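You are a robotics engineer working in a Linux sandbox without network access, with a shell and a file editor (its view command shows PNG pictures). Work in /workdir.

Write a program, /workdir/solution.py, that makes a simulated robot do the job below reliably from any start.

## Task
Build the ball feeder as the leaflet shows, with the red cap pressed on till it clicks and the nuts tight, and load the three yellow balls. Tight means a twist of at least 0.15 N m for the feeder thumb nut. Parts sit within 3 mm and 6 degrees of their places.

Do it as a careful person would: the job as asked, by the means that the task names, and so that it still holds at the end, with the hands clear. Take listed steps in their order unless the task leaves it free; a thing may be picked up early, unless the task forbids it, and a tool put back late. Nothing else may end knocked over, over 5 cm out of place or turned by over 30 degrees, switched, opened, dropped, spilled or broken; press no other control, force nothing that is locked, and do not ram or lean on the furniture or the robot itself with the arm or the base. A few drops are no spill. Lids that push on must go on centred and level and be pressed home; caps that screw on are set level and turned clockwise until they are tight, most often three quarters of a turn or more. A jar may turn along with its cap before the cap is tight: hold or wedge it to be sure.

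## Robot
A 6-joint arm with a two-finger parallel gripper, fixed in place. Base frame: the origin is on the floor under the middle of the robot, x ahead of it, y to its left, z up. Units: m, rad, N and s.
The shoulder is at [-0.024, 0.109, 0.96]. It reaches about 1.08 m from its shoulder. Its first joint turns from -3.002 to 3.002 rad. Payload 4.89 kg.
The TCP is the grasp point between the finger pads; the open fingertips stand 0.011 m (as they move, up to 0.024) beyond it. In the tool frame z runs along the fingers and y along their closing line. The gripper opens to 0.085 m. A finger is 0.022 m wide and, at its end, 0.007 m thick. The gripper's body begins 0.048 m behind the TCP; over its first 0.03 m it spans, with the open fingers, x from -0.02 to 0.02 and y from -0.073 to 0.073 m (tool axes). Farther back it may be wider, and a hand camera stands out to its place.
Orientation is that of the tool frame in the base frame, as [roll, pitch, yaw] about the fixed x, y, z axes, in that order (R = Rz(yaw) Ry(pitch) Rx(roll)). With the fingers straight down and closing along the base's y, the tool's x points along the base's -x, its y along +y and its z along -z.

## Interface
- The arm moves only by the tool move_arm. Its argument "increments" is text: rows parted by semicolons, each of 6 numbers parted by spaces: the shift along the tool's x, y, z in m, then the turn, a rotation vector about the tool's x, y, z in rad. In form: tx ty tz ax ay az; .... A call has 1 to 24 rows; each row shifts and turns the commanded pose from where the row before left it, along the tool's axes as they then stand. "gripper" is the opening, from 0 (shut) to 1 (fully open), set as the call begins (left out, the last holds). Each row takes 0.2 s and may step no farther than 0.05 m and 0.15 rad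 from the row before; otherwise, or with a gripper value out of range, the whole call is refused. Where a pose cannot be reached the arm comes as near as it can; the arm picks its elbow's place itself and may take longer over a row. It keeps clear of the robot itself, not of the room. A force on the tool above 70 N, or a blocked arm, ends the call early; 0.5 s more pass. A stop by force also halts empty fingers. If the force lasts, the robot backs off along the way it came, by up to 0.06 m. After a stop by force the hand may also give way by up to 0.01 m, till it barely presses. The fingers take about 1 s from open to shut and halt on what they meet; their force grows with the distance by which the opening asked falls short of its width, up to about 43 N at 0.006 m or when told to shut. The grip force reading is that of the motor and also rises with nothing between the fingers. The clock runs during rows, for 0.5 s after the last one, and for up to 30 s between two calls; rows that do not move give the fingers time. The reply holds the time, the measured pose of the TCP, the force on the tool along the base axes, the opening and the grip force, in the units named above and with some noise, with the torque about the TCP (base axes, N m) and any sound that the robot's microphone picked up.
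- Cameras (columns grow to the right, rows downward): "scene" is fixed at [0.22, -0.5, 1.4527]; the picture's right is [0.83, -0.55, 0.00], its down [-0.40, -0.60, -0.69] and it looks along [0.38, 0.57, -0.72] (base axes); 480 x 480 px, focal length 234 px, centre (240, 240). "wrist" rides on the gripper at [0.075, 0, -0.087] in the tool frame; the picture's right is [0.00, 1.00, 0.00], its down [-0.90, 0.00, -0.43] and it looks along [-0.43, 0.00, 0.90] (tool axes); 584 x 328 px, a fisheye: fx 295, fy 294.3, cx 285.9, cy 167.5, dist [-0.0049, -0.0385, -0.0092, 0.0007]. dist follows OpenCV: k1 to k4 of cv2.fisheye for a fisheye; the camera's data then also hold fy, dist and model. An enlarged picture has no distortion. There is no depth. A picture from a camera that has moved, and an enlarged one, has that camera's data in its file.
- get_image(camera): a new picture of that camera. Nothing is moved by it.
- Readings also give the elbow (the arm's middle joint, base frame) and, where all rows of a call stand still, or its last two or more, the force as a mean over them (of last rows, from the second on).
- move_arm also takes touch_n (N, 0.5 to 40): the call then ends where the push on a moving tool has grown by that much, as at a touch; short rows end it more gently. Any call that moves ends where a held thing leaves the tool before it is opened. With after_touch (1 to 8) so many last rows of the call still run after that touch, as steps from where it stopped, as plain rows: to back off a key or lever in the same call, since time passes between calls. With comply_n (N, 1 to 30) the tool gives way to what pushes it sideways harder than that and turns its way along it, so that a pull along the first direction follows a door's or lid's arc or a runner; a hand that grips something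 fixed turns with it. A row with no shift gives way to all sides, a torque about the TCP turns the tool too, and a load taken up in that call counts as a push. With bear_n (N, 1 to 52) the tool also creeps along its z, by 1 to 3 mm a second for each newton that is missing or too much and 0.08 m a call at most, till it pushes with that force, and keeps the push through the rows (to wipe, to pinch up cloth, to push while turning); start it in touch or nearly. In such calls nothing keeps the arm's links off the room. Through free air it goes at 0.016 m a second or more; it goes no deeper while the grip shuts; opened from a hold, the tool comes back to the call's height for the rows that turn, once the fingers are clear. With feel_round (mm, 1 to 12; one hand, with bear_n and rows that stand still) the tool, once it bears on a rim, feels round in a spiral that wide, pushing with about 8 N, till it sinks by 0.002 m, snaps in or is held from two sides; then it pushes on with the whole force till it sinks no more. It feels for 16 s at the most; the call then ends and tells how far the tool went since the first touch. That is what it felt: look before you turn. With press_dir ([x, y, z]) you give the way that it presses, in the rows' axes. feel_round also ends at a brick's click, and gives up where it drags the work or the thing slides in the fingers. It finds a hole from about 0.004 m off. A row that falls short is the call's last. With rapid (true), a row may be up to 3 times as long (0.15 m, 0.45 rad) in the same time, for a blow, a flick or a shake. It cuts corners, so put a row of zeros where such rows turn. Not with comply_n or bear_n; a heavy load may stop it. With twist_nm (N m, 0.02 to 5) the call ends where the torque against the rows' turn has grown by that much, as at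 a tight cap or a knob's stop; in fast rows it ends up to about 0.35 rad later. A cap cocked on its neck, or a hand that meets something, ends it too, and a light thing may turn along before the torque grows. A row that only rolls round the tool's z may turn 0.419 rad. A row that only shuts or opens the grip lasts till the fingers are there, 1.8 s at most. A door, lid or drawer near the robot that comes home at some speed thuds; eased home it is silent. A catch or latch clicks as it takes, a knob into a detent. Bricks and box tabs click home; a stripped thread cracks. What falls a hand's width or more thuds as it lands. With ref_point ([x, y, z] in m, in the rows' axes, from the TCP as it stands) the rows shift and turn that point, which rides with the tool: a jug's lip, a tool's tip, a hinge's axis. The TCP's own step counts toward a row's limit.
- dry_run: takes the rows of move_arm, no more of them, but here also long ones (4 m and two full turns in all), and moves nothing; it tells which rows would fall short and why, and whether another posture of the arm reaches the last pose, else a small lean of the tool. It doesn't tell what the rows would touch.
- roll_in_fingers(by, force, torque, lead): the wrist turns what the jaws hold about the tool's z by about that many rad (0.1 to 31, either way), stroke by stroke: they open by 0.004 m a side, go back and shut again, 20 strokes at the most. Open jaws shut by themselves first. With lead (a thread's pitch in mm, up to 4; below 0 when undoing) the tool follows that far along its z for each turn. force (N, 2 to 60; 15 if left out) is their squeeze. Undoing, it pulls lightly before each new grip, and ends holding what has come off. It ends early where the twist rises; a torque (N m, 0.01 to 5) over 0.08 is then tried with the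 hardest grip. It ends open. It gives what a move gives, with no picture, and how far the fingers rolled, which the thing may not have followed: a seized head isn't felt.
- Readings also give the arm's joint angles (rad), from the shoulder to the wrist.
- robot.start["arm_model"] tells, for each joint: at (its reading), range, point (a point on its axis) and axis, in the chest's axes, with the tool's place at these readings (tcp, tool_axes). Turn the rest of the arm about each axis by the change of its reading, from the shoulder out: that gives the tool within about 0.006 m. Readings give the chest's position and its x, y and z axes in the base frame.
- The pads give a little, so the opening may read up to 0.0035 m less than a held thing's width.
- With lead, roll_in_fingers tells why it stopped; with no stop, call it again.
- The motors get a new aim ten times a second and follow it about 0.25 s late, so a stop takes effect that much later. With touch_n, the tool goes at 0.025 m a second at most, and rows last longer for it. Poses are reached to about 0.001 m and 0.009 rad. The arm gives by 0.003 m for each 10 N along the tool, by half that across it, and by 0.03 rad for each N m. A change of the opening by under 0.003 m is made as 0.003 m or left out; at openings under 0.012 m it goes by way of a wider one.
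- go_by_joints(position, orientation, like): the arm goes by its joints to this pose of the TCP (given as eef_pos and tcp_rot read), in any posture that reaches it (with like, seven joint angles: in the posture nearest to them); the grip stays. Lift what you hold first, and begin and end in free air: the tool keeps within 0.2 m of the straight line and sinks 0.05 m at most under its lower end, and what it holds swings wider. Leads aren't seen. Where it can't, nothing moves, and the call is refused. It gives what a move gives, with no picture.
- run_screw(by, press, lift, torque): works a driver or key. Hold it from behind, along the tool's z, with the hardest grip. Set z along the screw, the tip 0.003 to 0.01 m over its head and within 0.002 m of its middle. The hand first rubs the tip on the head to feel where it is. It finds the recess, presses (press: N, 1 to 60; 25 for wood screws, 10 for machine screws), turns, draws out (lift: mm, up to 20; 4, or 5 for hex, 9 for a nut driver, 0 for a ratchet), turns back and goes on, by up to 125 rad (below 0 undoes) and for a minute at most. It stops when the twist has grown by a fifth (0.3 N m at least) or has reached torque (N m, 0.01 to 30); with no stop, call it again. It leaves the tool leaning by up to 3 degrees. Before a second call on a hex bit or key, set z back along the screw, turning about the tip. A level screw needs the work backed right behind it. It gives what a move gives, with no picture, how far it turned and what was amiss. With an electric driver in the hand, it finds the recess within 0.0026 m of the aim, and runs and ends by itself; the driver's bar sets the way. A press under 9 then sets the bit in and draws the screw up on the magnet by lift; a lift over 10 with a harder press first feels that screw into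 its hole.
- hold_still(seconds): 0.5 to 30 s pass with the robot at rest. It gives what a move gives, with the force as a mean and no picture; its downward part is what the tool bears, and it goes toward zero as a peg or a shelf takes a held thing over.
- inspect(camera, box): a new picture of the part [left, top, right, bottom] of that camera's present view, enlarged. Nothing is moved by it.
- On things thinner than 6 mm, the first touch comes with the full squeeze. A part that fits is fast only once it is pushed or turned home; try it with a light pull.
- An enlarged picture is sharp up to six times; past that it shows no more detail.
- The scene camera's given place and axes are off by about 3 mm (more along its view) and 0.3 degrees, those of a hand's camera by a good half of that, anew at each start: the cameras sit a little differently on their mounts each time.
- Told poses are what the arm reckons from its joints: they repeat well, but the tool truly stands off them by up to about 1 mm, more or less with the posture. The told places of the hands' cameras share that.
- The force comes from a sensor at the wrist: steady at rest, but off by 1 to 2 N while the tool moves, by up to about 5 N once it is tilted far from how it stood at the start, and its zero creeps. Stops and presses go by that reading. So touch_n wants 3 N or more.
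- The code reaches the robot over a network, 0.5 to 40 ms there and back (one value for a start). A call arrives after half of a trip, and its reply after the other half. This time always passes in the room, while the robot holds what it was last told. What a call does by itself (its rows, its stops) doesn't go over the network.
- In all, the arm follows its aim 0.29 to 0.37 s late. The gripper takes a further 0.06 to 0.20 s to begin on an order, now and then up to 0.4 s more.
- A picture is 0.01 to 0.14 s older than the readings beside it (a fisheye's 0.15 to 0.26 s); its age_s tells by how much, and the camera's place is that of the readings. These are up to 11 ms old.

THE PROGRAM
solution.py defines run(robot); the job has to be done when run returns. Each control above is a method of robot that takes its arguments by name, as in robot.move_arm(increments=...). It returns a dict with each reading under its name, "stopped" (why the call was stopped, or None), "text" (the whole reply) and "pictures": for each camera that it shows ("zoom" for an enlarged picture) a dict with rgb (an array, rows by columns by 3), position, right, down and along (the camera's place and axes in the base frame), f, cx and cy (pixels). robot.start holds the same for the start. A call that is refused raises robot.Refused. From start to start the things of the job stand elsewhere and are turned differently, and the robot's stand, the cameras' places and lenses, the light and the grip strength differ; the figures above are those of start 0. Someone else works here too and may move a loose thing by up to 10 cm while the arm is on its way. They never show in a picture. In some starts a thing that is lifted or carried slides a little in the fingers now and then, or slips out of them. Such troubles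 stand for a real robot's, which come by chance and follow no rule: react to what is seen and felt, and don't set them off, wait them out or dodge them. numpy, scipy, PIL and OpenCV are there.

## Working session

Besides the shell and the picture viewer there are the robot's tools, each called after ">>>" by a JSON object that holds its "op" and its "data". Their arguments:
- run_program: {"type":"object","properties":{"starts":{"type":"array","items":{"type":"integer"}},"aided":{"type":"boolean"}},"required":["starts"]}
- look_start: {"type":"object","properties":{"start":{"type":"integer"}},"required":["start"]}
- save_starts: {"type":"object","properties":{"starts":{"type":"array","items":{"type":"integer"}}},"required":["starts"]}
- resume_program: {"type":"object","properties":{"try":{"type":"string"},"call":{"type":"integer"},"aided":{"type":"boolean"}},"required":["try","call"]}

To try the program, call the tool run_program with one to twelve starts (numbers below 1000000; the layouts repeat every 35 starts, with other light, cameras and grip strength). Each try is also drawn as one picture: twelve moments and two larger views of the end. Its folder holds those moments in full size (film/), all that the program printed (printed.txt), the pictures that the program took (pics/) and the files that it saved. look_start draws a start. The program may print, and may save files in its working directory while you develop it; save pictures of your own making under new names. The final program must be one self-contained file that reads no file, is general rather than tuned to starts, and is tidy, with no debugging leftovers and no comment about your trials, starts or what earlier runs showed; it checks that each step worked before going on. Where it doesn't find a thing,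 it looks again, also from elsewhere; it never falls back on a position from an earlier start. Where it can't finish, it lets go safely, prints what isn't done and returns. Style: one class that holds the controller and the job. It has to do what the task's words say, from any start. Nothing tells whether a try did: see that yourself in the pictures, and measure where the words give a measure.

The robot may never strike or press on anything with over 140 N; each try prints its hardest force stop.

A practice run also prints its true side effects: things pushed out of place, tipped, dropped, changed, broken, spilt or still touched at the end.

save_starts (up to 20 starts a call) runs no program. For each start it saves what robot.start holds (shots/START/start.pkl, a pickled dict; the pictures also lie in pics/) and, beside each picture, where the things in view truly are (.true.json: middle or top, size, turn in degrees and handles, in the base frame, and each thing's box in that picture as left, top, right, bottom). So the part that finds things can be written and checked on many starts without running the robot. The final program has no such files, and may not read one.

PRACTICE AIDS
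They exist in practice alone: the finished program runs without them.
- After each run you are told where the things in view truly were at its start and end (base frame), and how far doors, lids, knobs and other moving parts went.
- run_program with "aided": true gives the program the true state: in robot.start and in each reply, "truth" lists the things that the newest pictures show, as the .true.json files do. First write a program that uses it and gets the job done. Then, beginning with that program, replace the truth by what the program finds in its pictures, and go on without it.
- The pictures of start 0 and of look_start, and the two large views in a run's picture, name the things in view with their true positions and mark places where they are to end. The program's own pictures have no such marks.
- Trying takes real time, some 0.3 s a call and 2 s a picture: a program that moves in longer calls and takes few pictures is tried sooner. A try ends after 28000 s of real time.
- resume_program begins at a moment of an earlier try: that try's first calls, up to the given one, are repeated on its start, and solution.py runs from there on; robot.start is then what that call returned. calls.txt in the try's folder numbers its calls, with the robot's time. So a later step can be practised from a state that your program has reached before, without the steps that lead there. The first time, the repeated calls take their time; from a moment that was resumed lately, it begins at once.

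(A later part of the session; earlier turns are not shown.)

View /tmp/a.png

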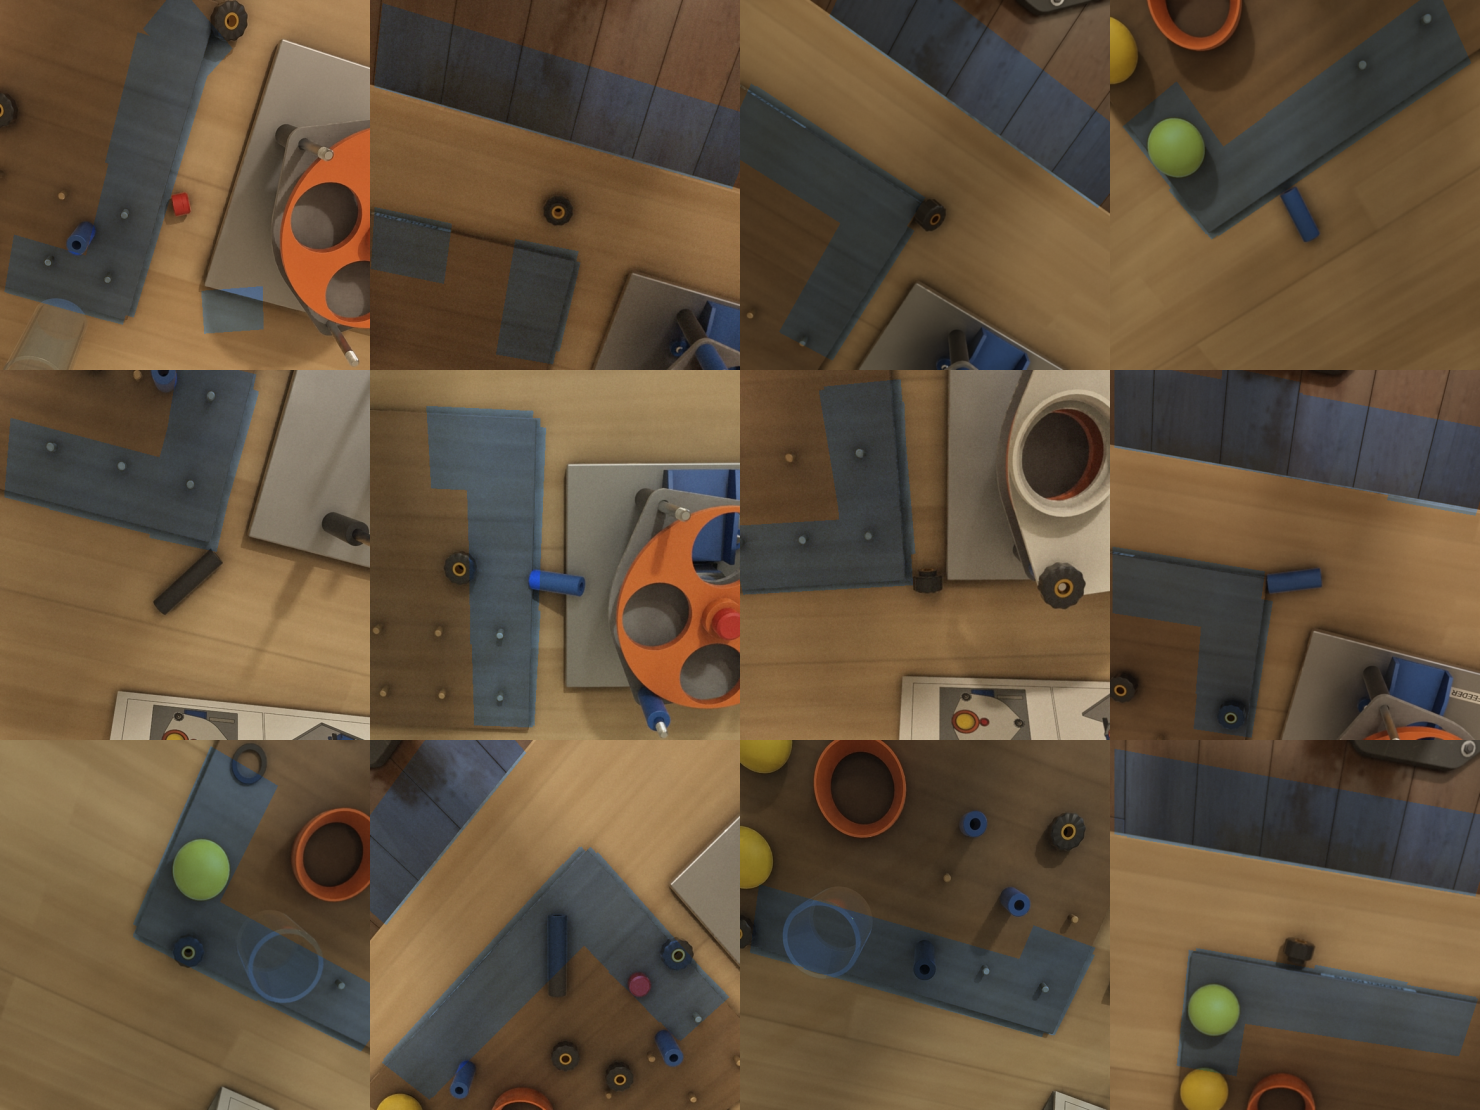

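```bash
cd /workdir && ls && wc -l src/*.py && cat src/a_head.py
```

```text
__pycache__
build.sh
dev
pics
runs
shots
solution.py
src
src_021
src_022
start0
  180 src/a_head.py
  213 src/b_arm.py
  396 src/c_vision.py
  274 src/d_world.py
  451 src/e_job.py
 1514 total
"""Builds the ball feeder as its leaflet shows and loads it with the three yellow balls.

Every part has a solid model. Parts are spotted by colour and outline in the hand camera's
pictures and located by fitting the model's edges. Poses are 4 x 4 matrices in the base frame.
"""
import contextlib
import itertools
import math
from types import SimpleNamespace as Record

import cv2
import numpy as np
from scipy import ndimage
from scipy.spatial.transform import Rotation

MM = 0.001
UP = np.array([0.0, 0.0, 1.0])
BENCH_HEIGHT = 0.74     # nominal; measured on the feeder's base
BOARD = 0.008           # thickness of the boards that hold the parts


def shift(x=0.0, y=0.0, z=0.0):
    pose = np.eye(4)
    pose[:3, 3] = x, y, z
    return pose


def turn(x=0.0, y=0.0, z=0.0):
    """The pose that turns by this rotation vector."""
    pose = np.eye(4)
    pose[:3, :3] = cv2.Rodrigues(np.array([x, y, z], float))[0]
    return pose


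def turn_of(pose):
    return Rotation.from_matrix(pose[:3, :3]).as_rotvec()


def placed(pose, point):
    """The same orientation at another point."""
    pose = pose.copy()
    pose[:3, 3] = point
    return pose


def apply(pose, points):
    return points @ pose[:3, :3].T + pose[:3, 3]


def unit(vectors):
    return vectors / np.maximum(np.linalg.norm(vectors, axis=-1, keepdims=True), 1e-12)


def ramp(values, low, high):
    return np.clip((values - low) / (high - low), 0, 1)


def tilt_of(pose):
    return math.acos(min(1.0, max(-1.0, pose[2, 2])))


inverse = np.linalg.inv
norm = np.linalg.norm


def prism(outline, *levels, role='solid', sideways=False):
    """A convex piece in mm: the hull of circles (x, y, r), widened at each level (z, by).

    Its role is 'solid', 'hole' or 'paint'. A sideways piece has its outline in y, z and runs along x.
    """
    return Record(outline=np.array(outline, float) * MM, levels=np.array(levels, float) * MM,
                  role=role, axes=[2, 0, 1] if sideways else [0, 1, 2])


def lathe(*levels, at=(0, 0), role='solid'):
    return prism([(*at, 0)], *levels, role=role)


def bore(radius, low, high, at=(0, 0)):
    return lathe((low, radius), (high, radius), at=at, role='hole')


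def box(x, y):
    return [(x, y, 0), (-x, y, 0), (-x, -y, 0), (x, -y, 0)]


RODS = [(37.0, 64.09), (-74.0, 0.0), (37.0, -64.09)]
DECK = [prism([(0, 0, 68)] + [(*rod, 10) for rod in RODS], (0, 0), (5, 0))]
DECK_HOLES = [bore(3.4, 0, 5, rod) for rod in RODS]
MOTOR_BODY = [(s * a, t * b, 0) for s in (1, -1) for t in (1, -1) for a, b in ((17.5, 13.9), (13.9, 17.5))]
CHUTE_WALL = [(31, 0, 0), (31, 32, 0), (-13, 25.5, 0), (-31, 15, 0), (-31, 0, 0)]
CHUTE_FLOOR = [(31, 0, 0), (31, 16, 0), (-31, 3, 0), (-31, 0, 0)]
LABEL = [(x, y, 0) for x in (-87.9, -31.95) for y in (-70.5, -61.4)]

# name: colour, number of turns about z that look alike (0: round), whether both ends are alike, pieces
SHAPES = {
    'base': ('grey', 1, False, [
        prism(box(94.05, 87.43), (0, 0.7), (12, 0)), prism(LABEL, (12, 0), role='paint'),
        prism(box(21.2, 21.2), (12, 0), (17, 0)), prism(box(18.2, 18.2), (12, 0), (17, 0), role='hole'),
        *[lathe((12, 3), (20.5, 3), (22, 1.9), at=(x, -36)) for x in (-32, 32)],
        *[lathe((12, 2.95), (136.5, 2.95), (138, 2), at=rod) for rod in RODS]]),
    'chute': ('blue', 1, False, [
        prism(CHUTE_FLOOR, (-21.7, 0), (21.7, 0), sideways=True),
        *[prism(CHUTE_WALL, (x, 0), (x + 3.05, 0), sideways=True) for x in (-24.75, 21.7)],
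        *[lathe((0, 7.5), (6, 7.5), at=(x, 17)) for x in (-32, 32)],
        *[bore(3.4, 0, 6, (x, 17)) for x in (-32, 32)]]),
    'motor': ('neutral', 4, False, [
        prism(MOTOR_BODY, (0, 0), (8, 0), (32, 0), (40, 0)), lathe((40, 16), (56, 16), (57, 15)),
        prism(box(2.8, 2.8), (57, 1.2), (98, 1.2), (100, 0)), lathe((100, 2.6), (106.5, 2.4))]),
    'long spacer': ('black', 0, True, [lathe((0, 7.5), (62, 7.5)), bore(3.4, 0, 62)]),
    'lower deck': ('grey', 1, False, [
        *DECK, *DECK_HOLES, bore(22.5, 0, 5, (0, -40)), lathe((5, 12), (19, 12)), bore(6.3, 0, 19)]),
    'pocket disc': ('orange', 4, False, [
        lathe((0, 65), (8, 65)), *[bore(22, 0, 8, at) for at in ((40, 0), (0, 40), (-40, 0), (0, -40))],
        lathe((8, 12), (18, 12)), prism(box(4.15, 4.15), (0, 0), (18, 0), role='hole')]),
    'cap': ('red', 0, False, [lathe((0, 8.5), (8, 8.5), (11.5, 8.5), (13, 7))]),
    'short spacer': ('blue', 0, True, [lathe((0, 7.5), (42, 7.5)), bore(3.4, 0, 42)]),
    'top deck': ('grey', 1, False, [
        *DECK, *DECK_HOLES, bore(10.4, 0, 5), lathe((5, 28), (17, 28), at=(40, 0)),
        lathe((5, 24.7), (17, 26), at=(40, 0), role='hole'), bore(21.4, 0, 5, (40, 0))]),
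    'nut': ('black and brass', 0, False, [
        lathe((0, 8), (4, 8)), lathe((4, 11.5), (15.3, 11.5), (16, 10.9)), bore(3.4, 0, 16),
        lathe((16, 4.9), role='paint'), lathe((0, 4.9), role='paint')]),
    'tube': ('clear', 0, True, [lathe((0, 24.2), (80, 24.2)), bore(21.2, 0, 80)]),
    'collar': ('orange', 0, False, [
        lathe((0, 27.5), (10, 27.5), (26, 29.5)), bore(24.6, 0, 8),
        lathe((8, 21.4), (10, 21.4), (26, 27.9), role='hole')]),
    'ball': ('yellow', 0, True, [
        lathe(*[(20 - 20 * math.cos(a), 20 * math.sin(a)) for a in np.linspace(0, math.pi, 13)])]),
    'ball ring': ('black and brass', 0, True, [lathe((0, 11), (3, 11)), bore(7.5, 0, 3)]),
}

VIVID = ('blue', 'red', 'orange', 'yellow')
JAW_PLAY = 0.010        # by how much the open fingers clear a part
BALL_SQUEEZE = 0.0025   # the balls are hollow and crack in a full grip
NUT_RUN = 0.006         # how far above its seat a nut meets the thread
NUT_TORQUE = 0.25
LEANS = [0] + [s * a for a in (8, 16, 24, 35, 45, 55, 90, 125, 135, 145) for s in (1, -1)] + [180]
ANY = range(0, 360, 15)
# name: where the fingertips go (mm, part frame), the width there, headings of the jaws (degrees; 0 closes along y)
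GRIPS = {
    'chute': ((0, 20, 14), 49.5, (90, 270)),
    'motor': ((0, 0, 62), 8, (0, 90, 180, 270)),
    'long spacer': ((0, 0, 51), 15, ANY),
    'lower deck': ((0, 0, 7), 24, ANY),
    'pocket disc': ((0, 0, 9.8), 24, ANY),
    'cap': ((0, 0, 2), 17, ANY),
    'short spacer': ((0, 0, 25), 15, ANY),
    'top deck': ((40, 0, 7), 56, (60, 75, 90, 105, 120, 240, 255, 270, 285, 300)),
    'nut': ((0, 0, 4), 23.5, ANY),
    'tube': ((0, 0, 52), 48.4, ANY),
    'collar': ((0, 0, 10), 59, ANY),
    'ball': ((0, 0, 15), 40, ANY),
}


def step(name, x, y, z, lead_in, on='base', drop=0, steepest=1.0):
    """A part's seat (mm, in the frame of the base), how far above it the part first engages, the part
    that centres it, how far above the seat the fingers have to let go, and how far the hand may lean."""
    return Record(name=name, seat=shift(x * MM, y * MM, z * MM), lead_in=lead_in * MM, on=on, drop=drop * MM,
                  steepest=steepest)


STEPS = [
    step('chute', 0, -53, 12, 10),
    step('motor', 0, 0, 12, 5),
    *[step('long spacer', *rod, 12, 126, drop=7) for rod in RODS],
    step('lower deck', 0, 0, 74, 64),
    step('pocket disc', 0, 0, 93, 26, on='motor'),
    step('cap', 0, 0, 111.5, 7, on='motor'),
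    *[step('short spacer', *rod, 79, 59) for rod in RODS],
    step('top deck', 0, 0, 121, 17),
    *[step('nut', *rod, 126, 12, steepest=0.02) for rod in RODS],
    step('tube', 40, 0, 126, 12),
    step('collar', 40, 0, 196.3, 10, on='tube'),
    *[step('ball', 40, 0, z, 225 - z, on='tube', drop=212 - z) for z in (79, 119, 159)],
]
DOWN = np.diag([-1.0, 1.0, -1.0, 1.0])
```

```bash
cd /workdir && cat src/b_arm.py
```

```text
class FeederJob:
    """The arm's controller, the hand camera's vision and the steps of the leaflet."""

    def __init__(self, robot):
        self.robot = robot
        self.parts = {name: self.model(name, *shape) for name, shape in SHAPES.items()}
        self.held = None                    # the part in the fingers, with its pose in the tool frame
        self.sounds = ''                    # all that the microphone has picked up
        self.note(robot.start)
        self.order = self.tool              # the commanded pose, which the rows start from
        self.lens = robot.start['pictures']['wrist']
        self.eye = inverse(self.tool) @ self.camera_pose(self.lens)
        self.mount = np.eye(4)              # the camera's true place, relative to its told one
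        axis, shoulder = np.array(robot.start['arm_model']['point'][:2]) + robot.start['chest position']
        self.shoulder = np.r_[axis[:2], shoulder[2]]
        self.bench = BENCH_HEIGHT
        self.wood = None
        self.built = []                     # the base and all that is seated on it
        self.loose = []                     # parts seen lying about
        self.clutter = np.zeros((0, 3))     # whatever else stands on the bench: x, y, height
        self.boards = []                    # strips along the boards' edges: a corner and two sides
        self.bumps = np.zeros((0, 3))       # points where the fingers met something unseen
        self.visited = []                   # the places that parts were taken from
        self.base_lost = False
        self.delivered = False              # whether the present step's part may be on its seat
        self.doubts = []                    # places where a part was spotted but not confirmed

    # ------------------------------------------------------------------ moving the arm

    def note(self, reply):
        """Takes over the readings of a reply; tells whether its call ran to the end."""
        self.reply = reply
        self.tool = shift(*reply['eef_pos'])
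        self.tool[:3, :3] = Rotation.from_euler('xyz', reply['tcp_rot']).as_matrix()
        self.opening = reply['opening']
        self.sounds += str(reply.get('heard', ''))
        return not reply.get('stopped')

    def send(self, rows, **options):
        """Runs the rows; raises if the held part is lost, else tells whether they all ran."""
        for first in range(0, len(rows), 24):
            text = '; '.join(' '.join(f'{value:.6f}' for value in row) for row in rows[first:first + 24])
            finished = self.note(self.robot.move_arm(increments=text, **options))
            gone = 'left the tool' in (self.reply['stopped'] or '')
            if self.held and not finished:
                self.note(self.robot.hold_still(seconds=0.6))
            if self.held and (self.opening < self.held.width - 0.0065 or gone and self.held.part.name == 'ball'):
                self.lose()
            if not finished:
                return False
        return True

    def lose(self):
        """Notes that the held part has fallen, and about where to look for it."""
        lost, self.held = self.held_thing(), None
        self.loose.append(Record(part=lost.part, score=2.4, view=None,
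                                 pose=placed(lost.pose, np.r_[lost.pose[:2, 3], self.bench])))
        raise RuntimeError(f'the {lost.part.name} slipped out of the fingers')

    def wrist(self, pose):
        """For this pose of the tool: the first and last joint's angles and the wrist's three knuckles."""
        centre = pose[:3, 3] - 0.242 * pose[:3, 2]
        x, y, _ = centre - self.shoulder
        first = math.atan2(y, x) - math.asin(min(1.0, 0.1333 / math.hypot(x, y)))
        side = np.array([-math.sin(first), math.cos(first), 0.0])
        axis = unit(np.cross(pose[:3, 2], side))
        last = math.atan2(-axis @ pose[:3, 1], axis @ pose[:3, 0]) - math.pi
        return first, math.remainder(last, math.tau), [centre, centre - 0.1 * axis, centre - 0.1 * axis - 0.1333 * side]

    def reachable(self, pose):
        _, last, knuckles = self.wrist(pose)
        return abs(last) < 2.85 and 0.2 < norm(knuckles[2] - self.shoulder) < 0.803 and pose[2, 2] < -0.5

    def coordinates(self, pose):
        """A pose as position, lean from the vertical and heading, the heading within the wrist's range."""
        across = np.cross(-UP, pose[:3, 2])
        lean = unit(across) * math.acos(min(1.0, -pose[2, 2]))
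        first = self.wrist(pose)[0]
        heading = first + math.remainder(turn_of(turn(*-lean) @ pose @ DOWN)[2] - first, math.tau)
        return np.r_[pose[:3, 3], lean[:2], heading]

    @staticmethod
    def pose_at(coordinates):
        return shift(*coordinates[:3]) @ turn(*coordinates[3:5]) @ turn(z=coordinates[5]) @ DOWN

    def between(self, start, end, stride):
        """Evenly spaced poses after the start, up to the end."""
        start, end = self.coordinates(start), self.coordinates(end)
        change = end - start
        count = max(1, math.ceil(norm(change[:3]) / stride), math.ceil((norm(change[3:5]) + abs(change[5])) / 0.14))
        return [self.pose_at(c) for c in np.linspace(start, end, count + 1)[1:]]

    def move(self, *poses, stride=0.04, settle=0, **options):
        """Goes straight from pose to pose; tells whether it got there."""
        path = [self.order]
        for pose in poses:
            path += self.between(path[-1], pose, stride)
        changes = [inverse(before) @ after for before, after in zip(path, path[1:])]
        finished = False
        try:
            finished = self.send([np.r_[c[:3, 3], turn_of(c)] for c in changes] + [np.zeros(6)] * settle, **options)
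        finally:
            self.order = path[-1] if finished else self.nearest_on(path)
        return finished

    def nearest_on(self, path):
        """Where along the path the tool has come to stand."""
        marks = np.array([self.coordinates(pose) for pose in path])
        marks = np.vstack([np.linspace(a, b, 200) for a, b in zip(marks, marks[1:])])
        nearest = marks[norm((marks - self.coordinates(self.tool)) * [1, 1, 1, 0.1, 0.1, 0.1], axis=1).argmin()]
        pose = self.pose_at(nearest)
        return pose if norm((pose - self.tool)[:3, 3]) < 0.003 else self.tool

    def align(self, goal, point, tolerance=0.45 * MM):
        """Trims the command until this point of the tool stands over where it does at the goal.

        The arm follows in steps of about a millimetre, so the best of a few tries is kept.
        """
        tries = []
        for _ in range(4):
            miss = apply(goal, point) - apply(self.tool, point)
            twist = turn_of(goal @ inverse(self.tool))
            twist *= norm(twist) > 0.0085
            tries.append((norm(miss[:2]) + 0.1 * norm(twist), self.order))
            if tries[-1][0] < tolerance or len(tries) == 4:
                break
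            miss *= [1, 1, abs(miss[2]) > MM]
            self.move(placed(turn(*0.7 * twist) @ self.order, self.order[:3, 3] + miss * (0.9 if norm(miss) > MM else 0.5)))
        error, order = min(tries, key=lambda one: one[0])
        if error < tries[-1][0] - 0.1 * MM:
            self.move(order)
        self.order = goal

    def set_jaws(self, width):
        self.send([np.zeros(6)] * 2, gripper=min(1.0, width / 0.085))

    @staticmethod
    def raised(pose, by):
        return shift(z=by) @ pose

    def travel(self, goal, jaws=None, wary=0.0):
        """Goes to the goal over everything in between, and by feel for the wary last stretch down."""
        width = max(self.opening, jaws or 0)
        points = self.obstacles()
        lowest = self.bench + (0.16 if norm((goal - self.tool)[:2, 3]) > 0.06 else 0.03)
        for floor in np.arange(lowest, self.bench + 0.36, 0.02):
            ends = [self.raised(pose, max(0.0, floor - self.lowest(pose, width))) for pose in (self.order, goal)]
            path = ends[:1] + self.between(*ends, 0.03)
            if all(self.gap(pose, width, points, self.held) > 0.01 for pose in path):
                break
        options = {} if jaws is None else {'gripper': min(1.0, jaws / 0.085)}
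        wary = min(wary, ends[1][2, 3] - goal[2, 3])
        arrived = ends[0][2, 3] < self.order[2, 3] + MM or self.move(ends[0], stride=0.025)
        arrived = arrived and self.move(ends[1], self.raised(goal, wary), settle=0 if wary else 2, **options)
        if arrived and wary and not self.move(goal, stride=0.005, settle=2, touch_n=5):
            self.bumps = np.vstack([self.bumps, apply(self.tool, self.hand(width)[2, 1] * [[0, 1, 1], [0, -1, 1]])])
            arrived = False
        if not arrived:
            raise RuntimeError(f'the arm was stopped on its way: {self.reply["stopped"]}')

    # ------------------------------------------------------------------ room for the hand

    @staticmethod
    def fingertip(width):
        """How far the fingertips stand beyond the TCP at this opening."""
        return math.sqrt(0.0575 ** 2 - (width / 2 - 0.0055) ** 2) - 0.033

    def hand(self, width):
        """The half of the hand with y above zero, as boxes of low and high corner in the tool frame."""
        y, z = width / 2 / MM, self.fingertip(width) / MM
        return MM * np.array([
            [(-11, y, z - 18), (11, y + 8, z)], [(-11, y, z - 37), (11, y + 14, z - 18)],
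            [(-15, y, -48), (15, y + 26, z - 37)], [(-20, 0, -98), (20, max(64, y + 31), -48)],
            [(-38, 0, -200), (38, 38, -98)], [(-53, 0, -130), (0, 30, -81)],
            [(68, 0, -115), (102, 14, -74)], [(0, 0, -135), (102, 20, -98)]])

    def lowest(self, pose, width):
        """The height of the lowest point of the hand and of what it holds."""
        boxes = self.hand(width)
        rise = pose[2, :3] * [1, -np.sign(pose[2, 1]), 1]
        height = pose[2, 3] + np.minimum(boxes[:, 0] * rise, boxes[:, 1] * rise).sum(1).min()
        if self.held:
            height = min(height, apply(pose @ self.held.pose, self.held.part.cloud)[:, 2].min())
        return height

    def gap(self, pose, width, points, load=None):
        """The least distance of the points from the hand, the wrist and a load in the fingers."""
        knuckles = self.wrist(pose)[2]
        gap = min(knuckle[2] for knuckle in knuckles) - 0.06 - self.bench - BOARD
        local = apply(inverse(pose), points)
        for knuckle in knuckles:
            high = points[points[:, 2] > knuckle[2] - 0.09]
            gap = min(gap, norm(high - knuckle, axis=1).min(initial=1) - 0.06)
        local = local[(abs(local[:, :2]) < 0.15).all(1)]
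        near = local[local[:, 2] < 0.05]
        near[:, 1] = abs(near[:, 1])
        for low, high in self.hand(width):
            gap = min(gap, norm(np.maximum(0, np.maximum(low - near, near - high)), axis=1).min(initial=1))
        if load:
            inner = apply(inverse(load.pose), local)
            gap = min(gap, np.maximum(norm(inner[:, :2], axis=1) - load.part.radius,
                                      abs(inner[:, 2] - load.part.height / 2) - load.part.height / 2).min(initial=1))
        return gap

    def obstacles(self, without=None):
        """Points on all that is known to stand on the bench."""
        points = [apply(t.pose, t.part.cloud) for t in self.built + self.loose if t is not without]
        for level in (0.004, 0.013, 0.022, *np.arange(0.04, 0.25, 0.02)):
            feet = self.clutter[self.clutter[:, 2] >= level]
            points.append(np.c_[feet[:, :2], np.full(len(feet), self.bench + level)])
        return np.vstack(points + [self.bumps])
```

```bash
cd /workdir && cat src/c_vision.py
```

```text
    # ------------------------------------------------------------------ models of the parts

    @staticmethod
    def model(name, colour, folds, reversible, pieces):
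        """Works out a part's voxels, surface points, edges and rounded sides."""
        angles = np.arange(128) * math.tau / 128
        normals = np.c_[np.cos(angles), np.sin(angles)]
        edges, sides, corners = [], [], []

        def line(path, spacing):
            steps = np.diff(path, axis=0)
            lengths = np.r_[0, np.cumsum(norm(steps, axis=1))]
            count = int(np.clip(lengths[-1] / spacing, 3, 90))
            at = (np.arange(count) + 0.5) / count * lengths[-1]
            points = np.stack([np.interp(at, lengths, column) for column in path.T], 1)
            return np.c_[points, unit(steps[np.searchsorted(lengths, at) - 1])]

        for piece in pieces:
            reach = normals @ piece.outline[:, :2].T + piece.outline[:, 2]
            piece.reach = reach.max(1)
            outer = piece.outline[reach.argmax(1)]
            piece.rims = [np.c_[outer[:, :2] + normals * (outer[:, 2:] + by), np.full(128, z)][:, piece.axes]
                          for z, by in piece.levels]
            corners += piece.rims
        corners = np.vstack(corners)
        low, high = corners.min(0), corners.max(0)
        size = (high - low).max()
        spacing = math.sqrt(size / 0.03) * 1.5 * MM
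        for piece in pieces if name != 'ball' else []:
            edges += [line(np.vstack([rim, rim[:1]]), spacing) for rim in piece.rims]
            for first, second in zip(piece.rims, piece.rims[1:]):
                if len(piece.outline) > 1 and not piece.outline[:, 2].any():
                    hull = (normals @ piece.outline[:, :2].T).argmax(0)
                    edges += [line(np.array([first[k], second[k]]), spacing) for k in hull
                              if norm(first[k] - second[k]) > 6 * MM]
                elif piece.role == 'solid' and norm(first[0] - second[0]) > 3 * MM:
                    sides.append((first, second, np.cross(np.roll(first, 1, 0) - np.roll(first, -1, 0), second - first)))

        pitch = max(0.5 * MM, size / 160)
        origin = low - 2.5 * pitch
        ticks = [origin[k] + pitch * np.arange(int((high[k] - low[k]) / pitch) + 7) for k in range(3)]
        voxels = np.zeros([len(t) for t in ticks], bool)
        for piece in sorted(pieces, key=lambda piece: piece.role == 'hole'):
            if piece.role != 'paint':
                order = np.argsort(piece.axes)
                u, v, w = (ticks[k] for k in order)
                outside = (u[:, None, None] * normals[:, 0] + v[:, None] * normals[:, 1] - piece.reach).max(2)
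                inside = outside[..., None] < np.interp(w, *piece.levels.T, left=-1, right=-1)
                voxels.transpose(order)[inside] = piece.role == 'solid'
        core = ndimage.binary_erosion(voxels)
        skin = origin + pitch * np.argwhere(voxels & ~core)

        def thinned(cell):
            return skin[np.unique((skin // cell).astype(int) @ [1, 1000, 1000000], return_index=True)[1]]

        return Record(name=name, colour=colour, folds=folds, reversible=reversible, height=high[2],
                      centre=np.array([0, 0, min(high[2], 0.08) / 2 if name != 'base' else 0.012]),
                      radius=norm(corners[:, :2], axis=1).max(), size=size, spacing=spacing,
                      edges=np.vstack(edges) if edges else np.zeros((0, 6)), sides=sides,
                      core=core, origin=origin, pitch=pitch, skin=thinned(2 * MM), cloud=thinned(5 * MM))

    @staticmethod
    def contours(part, eye):
        """Points and directions of a part's edges and of its outline as seen from the eye, in its own frame."""
        found = [part.edges]
        if part.name == 'ball':
            sight = eye - part.centre
            shrink = (part.radius / norm(sight)) ** 2
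            across = unit(np.cross(sight, [1.0, 0.3, 0.0]))
            angles = np.arange(64)[:, None] * math.tau / 64
            spokes = np.cos(angles) * across + np.sin(angles) * np.cross(unit(sight), across)
            found.append(np.c_[part.centre + shrink * sight + part.radius * math.sqrt(1 - shrink) * spokes,
                               np.cross(unit(sight), spokes)])
        for first, second, normals in part.sides:
            facing = ((eye - first) * normals).sum(1) > 0
            for k in np.flatnonzero(facing != np.roll(facing, 1)):
                span = second[k] - first[k]
                count = max(2, int(norm(span) / part.spacing))
                points = first[k] + (np.arange(count)[:, None] + 0.5) / count * span
                found.append(np.c_[points, np.tile(unit(span), (count, 1))])
        return np.vstack(found)

    @staticmethod
    def hides(part, pose, points, eye):
        """Which of the points the part at this pose hides from the eye."""
        back = inverse(pose)
        points = apply(back, points)
        rays = unit(apply(back, eye) - points)
        ends = (part.origin + np.array([[0], [1]]) * part.pitch * (np.array(part.core.shape) - 1))[:, None]
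        crossings = (ends - points) / np.where(abs(rays) < 1e-9, 1e-9, rays)
        enter = np.maximum(crossings.min(0).max(1), 1.5 * part.pitch)
        leave = crossings.max(0).min(1)
        hit = np.flatnonzero(leave > enter)
        steps = enter[hit, None] + (leave - enter)[hit, None] * np.linspace(0, 1, 70)[:-1] ** 1.5
        cells = np.rint((points[hit, None] + steps[..., None] * rays[hit, None] - part.origin) / part.pitch).astype(int)
        hidden = np.zeros(len(points), bool)
        hidden[hit] = part.core[cells[..., 0], cells[..., 1], cells[..., 2]].any(1)
        return hidden

    # ------------------------------------------------------------------ pictures

    @staticmethod
    def camera_pose(picture):
        left, _, right = np.linalg.svd(np.stack([picture['right'], picture['down'], picture['along']], 1))
        pose = shift(*picture['position'])
        pose[:3, :3] = left @ right
        return pose

    def view_of(self, picture, shrink=1.0):
        """A pinhole picture with its camera, the hand's state and how well each pixel fits each colour."""
        rgb = cv2.resize(picture['rgb'].astype(np.float32), None, fx=shrink, fy=shrink, interpolation=cv2.INTER_AREA)
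        logs = np.log(cv2.GaussianBlur(rgb, (0, 0), 1.3) + 6)
        tones = np.dstack([logs[..., 0] - logs[..., 1], logs[..., 1] - logs[..., 2], logs.mean(2)])
        if self.wood is None:
            self.wood = self.wood_tone(tones[::4, ::4].reshape(-1, 3))
        red, yellow, light = np.moveaxis(tones - self.wood, 2, 0).astype(np.float32)
        blue = ramp(yellow, -0.38, -0.55)
        neutral = ramp(red + yellow, -0.12, -0.26) * (1 - blue)
        dark = ramp(light, -0.55, -0.8)
        dull = ramp(red + yellow, -0.06, -0.18) * (1 - blue)
        warm = ramp(red, 0.15, 0.28)
        around = cv2.resize(ndimage.median_filter((red + yellow)[6::12, 6::12], 17), red.shape[::-1])
        pale = ramp(np.clip(around, -0.02, 0.08) - red - yellow, 0.04, 0.1) * (1 - blue)
        colours = {'blue': blue, 'neutral': neutral, 'grey': neutral * (1 - dark), 'black': dull * dark,
                   'clear': pale * ramp(light, -1.1, -0.8), 'paper': neutral * ramp(light, -0.25, -0.05),
                   'yellow': ramp(yellow, 0.25, 0.45) * (1 - warm), 'orange': warm * ramp(yellow, 0.0, 0.12),
                   'red': ramp(red, 0.3, 0.5) * ramp(yellow, 0.12, 0.0)}
        brass = ramp(yellow, 0.1, 0.25) * (1 - warm) * ramp(cv2.blur(colours['black'], (25, 25)), 0.2, 0.3)
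        colours['black and brass'] = cv2.morphologyEx(np.maximum(colours['black'], brass), cv2.MORPH_CLOSE, np.ones((5, 5)))
        image = cv2.GaussianBlur(16 * np.sqrt(rgb + 4), (0, 0), 0.8)
        slope = np.sqrt(sum((cv2.Sobel(image, -1, k, 1 - k) ** 2).sum(2) for k in (0, 1))) / 8
        return Record(told=self.camera_pose(picture), f=picture['f'] * shrink,
                      middle=np.array([picture['cx'], picture['cy']]) * shrink - 0.5,
                      image=image, busy=ramp(slope, 2.5, 10), colours=colours, light=light,
                      foreign=ramp(np.hypot(red, yellow), 0.14, 0.22),
                      tool=self.tool.copy(), opening=self.opening, held=self.held_thing())

    @staticmethod
    def wood_tone(tones):
        """The tone of the bench: the commonest warm hue, as it looks where it is well lit."""
        warm = tones[tones[:, :2].sum(1) >= np.percentile(tones[:, :2].sum(1), 50)]
        hue = np.median(warm[:, :2], 0)
        for _ in range(4):
            wood = tones[norm(tones[:, :2] - hue, axis=1) < 0.1]
            hue = np.median(wood[:, :2], 0)
        return np.r_[hue, np.percentile(wood[:, 2], 85)]

    def camera(self, view):
        return view.told @ self.mount

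    def project(self, view, points):
        local = apply(inverse(self.camera(view)), points)
        return local[..., :2] / np.maximum(local[..., 2:], 1e-3) * view.f + view.middle

    def on_plane(self, view, pixels, height):
        camera = self.camera(view)
        pixels = (np.asarray(pixels, float) - view.middle) / view.f
        rays = np.concatenate([pixels, np.ones_like(pixels[..., :1])], -1) @ camera[:3, :3].T
        return camera[:3, 3] + rays * (height - camera[2, 3]) / np.minimum(rays[..., 2:], -0.1)

    def in_frame(self, view, points, margin=3):
        pixels = self.project(view, points)
        return ((pixels > margin) & (pixels < np.array(view.light.shape[::-1]) - margin)).all(-1)

    def visible(self, view, points, things):
        """Which points show in the picture and aren't behind these things, the held part or the fingers."""
        eye = self.camera(view)[:3, 3]
        seen = self.in_frame(view, points)
        for thing in things + [view.held] * (view.held is not None):
            if thing.part.colour != 'clear' or len(things) == 1 and thing is things[0]:
                seen[seen] = ~self.hides(thing.part, thing.pose, points[seen], eye)
        local, eye = (apply(inverse(view.tool), p) for p in (points, eye))
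        for x in (-0.012, 0.0, 0.012):
            share = (x - local[:, :1]) / (eye[0] - local[:, :1])
            _, y, z = (local + share * (eye - local)).T
            seen &= ~((share[:, 0] > 0) & (abs(y) > view.opening / 2 - MM) & (abs(y) < view.opening / 2 + 0.03)
                      & (z < self.fingertip(view.opening) + MM))
        return seen

    @staticmethod
    def sample(image, pixels):
        pixels = pixels.astype(np.float32)
        return cv2.remap(image, pixels[..., 0], pixels[..., 1], cv2.INTER_LINEAR, borderMode=cv2.BORDER_REPLICATE)

    # ------------------------------------------------------------------ fitting edges

    def match_edges(self, view, things, reach, behind=()):
        """The things' visible edge points, each with the picture's nearest strong edge across it."""
        eye = self.camera(view)[:3, 3]
        points, tangents = [], []
        for thing in things:
            contour = self.contours(thing.part, apply(inverse(thing.pose), eye))
            points.append(apply(thing.pose, contour[:, :3]))
            tangents.append(contour[:, 3:] @ thing.pose[:3, :3].T)
        points, tangents = np.vstack(points), np.vstack(tangents)
        seen = self.visible(view, points, list(things) + list(behind))
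        if seen.sum() < 8:
            return None
        points, tangents = points[seen], tangents[seen]
        pixels = self.project(view, points)
        along = unit(self.project(view, points + 1e-4 * tangents) - pixels)
        across = along[:, ::-1] * [-1, 1]
        offsets = np.arange(-reach - 1.5, reach + 1.6, 0.5)
        probes = pixels[:, None] + offsets[:, None] * across[:, None]
        profile = sum(self.sample(view.image, probes + k * along[:, None]) for k in (-2, 0, 2)) / 3
        slope = norm(profile[:, 2:] - profile[:, :-2], axis=2)
        backing = np.ones_like(slope)
        if len(things) == 1 and things[0].part.colour in VIVID:
            paint = view.colours[things[0].part.colour]
            backing = np.maximum(*(self.sample(paint, probes[:, 1:-1] + k * across[:, None]) for k in (-3, 3)))
            backing = 0.15 + 0.85 * ramp(backing, 0.0, 0.5)
        backing = backing[:, 1:-1]
        before, here, after = slope[:, :-2], slope[:, 1:-1], slope[:, 2:]
        offsets = offsets[2:-2]
        merit = backing * np.sqrt(here) * (here >= before) * (here >= after) * np.exp(-0.5 * (offsets / reach) ** 2)
        best = np.arange(len(points)), merit.argmax(1)
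        bend = np.minimum(before[best] - 2 * here[best] + after[best], -1e-6)
        offset = offsets[best[1]] + 0.25 * np.clip((before[best] - after[best]) / bend, -2, 2)
        weight = backing[best] * ramp(here[best], 1.0, 4.0) * (merit[best] > 0)
        return Record(view=view, points=points, across=across, offset=offset, weight=weight,
                      found=pixels + offset[:, None] * across)

    def fit(self, things, views, slack, reaches=(12, 7, 4, 2.5, 2), axes=None, calibrate=False, behind=()):
        """Moves the things, as one body, onto their edges in the views; tells what share of the edges fit.

        The slack is how far they may be off, along and about the given axes. With calibrate, the camera's
        place on its mount is fitted as well.
        """
        anchor = placed(np.eye(4) if axes is None else axes, apply(things[0].pose, things[0].part.centre))
        stiffness = np.r_[slack, [0.004] * 3, [0.005] * 3] ** -2.0
        total = np.zeros(12)
        free = slice(0, 12 if calibrate else 6)
        for reach in reaches:
            matches = [m for m in (self.match_edges(view, things, reach, behind) for view in views) if m]
            if not matches:
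                return 0.0
            weights = np.concatenate([m.weight for m in matches])
            for _ in range(3):
                rows, errors = [], []
                for m in matches:
                    camera = self.camera(m.view)
                    local = apply(inverse(camera), m.points)
                    errors.append(((m.found - self.project(m.view, m.points)) * m.across).sum(1))
                    pull = np.c_[m.across, -(m.across * local[:, :2]).sum(1) / local[:, 2]] * m.view.f / local[:, 2:]
                    push = pull @ camera[:3, :3].T @ anchor[:3, :3]
                    rows.append(np.c_[push, np.cross(apply(inverse(anchor), m.points), push),
                                      -pull, -np.cross(local, pull)])
                rows, errors = np.vstack(rows)[:, free], np.concatenate(errors)
                trust = weights / (1 + (errors / (reach / 3)) ** 2) / max(1.5, reach / 2) ** 2
                step = np.zeros(12)
                step[free] = np.linalg.solve(rows.T @ (rows * trust[:, None]) + np.diag(stiffness[free]),
                                             rows.T @ (trust * errors) - (stiffness * total)[free])
                total += step
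                motion = anchor @ shift(*step[:3]) @ turn(*step[3:6]) @ inverse(anchor)
                anchor = placed(anchor, apply(motion, anchor[:3, 3]))
                self.mount = self.mount @ shift(*step[6:9]) @ turn(*step[9:])
                for thing in things:
                    thing.pose = motion @ thing.pose
                for m in matches:
                    m.points = apply(motion, m.points)
        return float(np.mean(weights * (abs(errors) < 1.3)))

    def likeness(self, view, thing, behind=()):
        """How well the view bears out the thing at its pose, from 0 to 3.

        It sums the share of the model's edges that the picture shows, the share of the picture's edges
        within the outline that the model accounts for, and the share of the thing that has its colour.
        """
        match = self.match_edges(view, [thing], 2, behind)
        if not match:
            return 0.0
        inside, drawn = np.zeros((2, *view.busy.shape), np.uint8)
        cv2.fillConvexPoly(inside, cv2.convexHull(np.rint(match.found).astype(np.int32)), 1)
        half = 0.6 * thing.part.spacing * view.f / norm(self.middle(thing) - view.told[:3, 3])
        along = half * match.across[:, ::-1] * [-1, 1]
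        cv2.polylines(drawn, np.rint(np.stack([match.found - along, match.found + along], 1)).astype(np.int32), False, 1, 4)
        body = apply(thing.pose, thing.part.cloud)
        body = body[self.visible(view, body, list(behind))]
        painted = self.sample(view.colours[thing.part.colour], self.project(view, body)[None]).mean() if len(body) else 0
        return float(np.mean(match.weight * (abs(match.offset) < 1.3)) + min(1.0, painted / 0.85)
                     + (view.busy * inside * drawn).sum() / ((view.busy * inside).sum() + 1))

    # ------------------------------------------------------------------ spotting parts

    def stances(self, part):
        """The ways in which a part may rest, as orientations with the height of its centre."""
        step = 0.35 if part.size < 0.11 else 0.14
        headings = np.arange(0, math.tau / part.folds - 0.01, step) if part.folds else [0.0]
        found = [(turn(z=a), part.centre[2]) for a in headings]
        if 'ball' not in part.name and part.size < 0.11:
            span = math.pi if part.reversible else math.tau
            found += [(turn(z=a) @ turn(y=math.pi / 2), part.radius) for a in np.arange(0, span - 0.01, math.pi / 12)]
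        if not part.reversible and part.name not in ('base', 'motor'):
            found += [(turn(z=a) @ turn(y=math.pi), part.height - part.centre[2]) for a in headings]
        return found

    def silhouette(self, view, thing, scale):
        """The thing's shape in the picture at this scale, as a patch and the pixel of its corner."""
        pixels = np.rint((self.project(view, apply(thing.pose, thing.part.skin)) + 0.5) * scale - 0.5).astype(int)
        pixels = np.clip(pixels, -400, 900)
        corner = pixels.min(0) - 4
        patch = np.zeros(pixels.max(0)[::-1] - corner[::-1] + 5, np.uint8)
        patch[pixels[:, 1] - corner[1], pixels[:, 0] - corner[0]] = 1
        return cv2.morphologyEx(patch, cv2.MORPH_CLOSE, np.ones((3, 3), np.uint8)), corner

    def stencil(self, view, thing, scale):
        """A kernel that rewards colour within the thing's silhouette and none round it, and the pixel of its corner."""
        patch, corner = self.silhouette(view, thing, scale)
        fringe = cv2.dilate(patch, np.ones((7, 7), np.uint8)) - cv2.dilate(patch, np.ones((3, 3), np.uint8))
        return (patch / patch.sum() - 0.8 * fringe / fringe.sum()).astype(np.float32), corner

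    @staticmethod
    def coarse(layer, scale):
        return cv2.resize(layer, None, fx=scale, fy=scale, interpolation=cv2.INTER_AREA)

    def coarse_scale(self, view):
        """The scale at which a pixel of this view covers about 1.5 mm of the bench."""
        return min(1.0, (self.camera(view)[2, 3] - self.bench) / view.f / (1.5 * MM))

    def cover(self, view, things, scale, shape):
        """The mask of all that these things cover in the picture."""
        mask = np.zeros(shape, np.uint8)
        for thing in things:
            if self.in_frame(view, apply(thing.pose, thing.part.cloud)).any():
                patch, corner = self.silhouette(view, thing, scale)
                mask |= cv2.warpAffine(patch, np.float32([[1, 0, corner[0]], [0, 1, corner[1]]]), shape[::-1])
        return mask

    def guesses(self, view, part, paint, scale):
        """Poses at which the part's silhouette matches a patch of its colour."""
        height = self.bench + BOARD * (part.name != 'base')
        _, _, blobs, middles = cv2.connectedComponentsWithStats(
            cv2.morphologyEx((paint > 0.5).astype(np.uint8), cv2.MORPH_CLOSE, np.ones((3, 3), np.uint8)))
        pad = int(part.size / (1.5 * MM))
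        padded = cv2.copyMakeBorder(paint, pad, pad, pad, pad, cv2.BORDER_CONSTANT, value=0.3)
        found = []
        for (left, top, width, depth, area), middle in zip(blobs[1:], middles[1:]):
            if area < 0.5 * (part.radius / (1.5 * MM)) ** 2:
                continue
            window = padded[top:top + depth + 2 * pad, left:left + width + 2 * pad]
            for attitude, lift in self.stances(part):
                spot = self.on_plane(view, middle / scale, height + lift)
                thing = Record(part=part, pose=placed(attitude, spot) @ shift(*-part.centre))
                kernel, corner = self.stencil(view, thing, scale)
                if kernel.shape[0] >= window.shape[0] or kernel.shape[1] >= window.shape[1]:
                    continue
                merit = cv2.matchTemplate(window, kernel, cv2.TM_CCORR)
                peaks = (merit > 0.35) & (merit == cv2.dilate(merit, np.ones((9, 9), np.uint8)))
                for row, column in np.argwhere(peaks):
                    moved = np.array([column + left, row + top]) - pad - corner
                    point = self.on_plane(view, (middle + moved) / scale, height + lift)
                    found.append(Record(part=part, pose=placed(attitude, point) @ shift(*-part.centre),
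                                        merit=merit[row, column]))
        chosen = []
        for thing in sorted(found, key=lambda thing: -thing.merit):
            near = [other for other in chosen if norm(self.middle(other) - self.middle(thing)) < 0.3 * part.size]
            alike = [other for other in near if abs(tilt_of(other.pose) - tilt_of(thing.pose)) < 0.1]
            if len(alike) < 1 + (not part.reversible) + 2 * (part.folds == 1) and all(other.merit < thing.merit + 0.2 for other in near):
                chosen.append(thing)
        return chosen

    @staticmethod
    def middle(thing):
        return apply(thing.pose, thing.part.centre)

    def spot(self, view, names):
        """The loose parts of these names that the view shows, each with its rivals in other stances."""
        scale = self.coarse_scale(view)
        foreign = self.coarse(view.foreign, scale)
        covers = [(t.part.colour, self.cover(view, [t], scale, foreign.shape) > 0) for t in self.built]
        foreign *= ~np.any([mask for _, mask in covers], 0)
        options = []
        for part in (self.parts[name] for name in names):
            paint = self.coarse(view.colours[part.colour], scale)
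            for colour, mask in covers:
                paint[mask] *= colour != part.colour and part.colour in VIVID
            known = [Record(part=part, pose=t.pose, merit=0.5) for t in self.loose if t.part is part and t.score > 2.9]
            for thing in self.guesses(view, part, paint, scale) + known:
                share = self.fit([thing], [view], [0.005, 0.005, 0.005, 0.08, 0.08, 0.15], (9, 6, 4, 2.5, 2))
                thing.shown = self.visible(view, apply(thing.pose, part.cloud), []).mean()
                if share > 0.35 and thing.shown > 0.45:
                    thing.mask = self.cover(view, [thing], scale, foreign.shape)
                    around = cv2.dilate(thing.mask, np.ones((15, 15))) > cv2.dilate(thing.mask, np.ones((5, 5)))
                    thing.score = (thing.merit + self.likeness(view, thing) + 0.05 * (tilt_of(thing.pose) < 0.4)
                                   - 1.5 * max(0.0, foreign[around].mean() - 0.35))
                    options.append(thing)
        options.sort(key=lambda thing: -thing.score)
        found, taken = [], np.zeros(foreign.shape, bool)
        for thing in (option for option in options if option.score > 2.4):
            if taken[thing.mask > 0].mean() < 0.35:
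                taken |= thing.mask > 0
                thing.view = view
                thing.rivals = [t.pose for t in options if t.part is thing.part and t.score > thing.score - 0.7
                                and norm(self.middle(t) - self.middle(thing)) < 0.4 * thing.part.size]
                found.append(thing)
        return found
```

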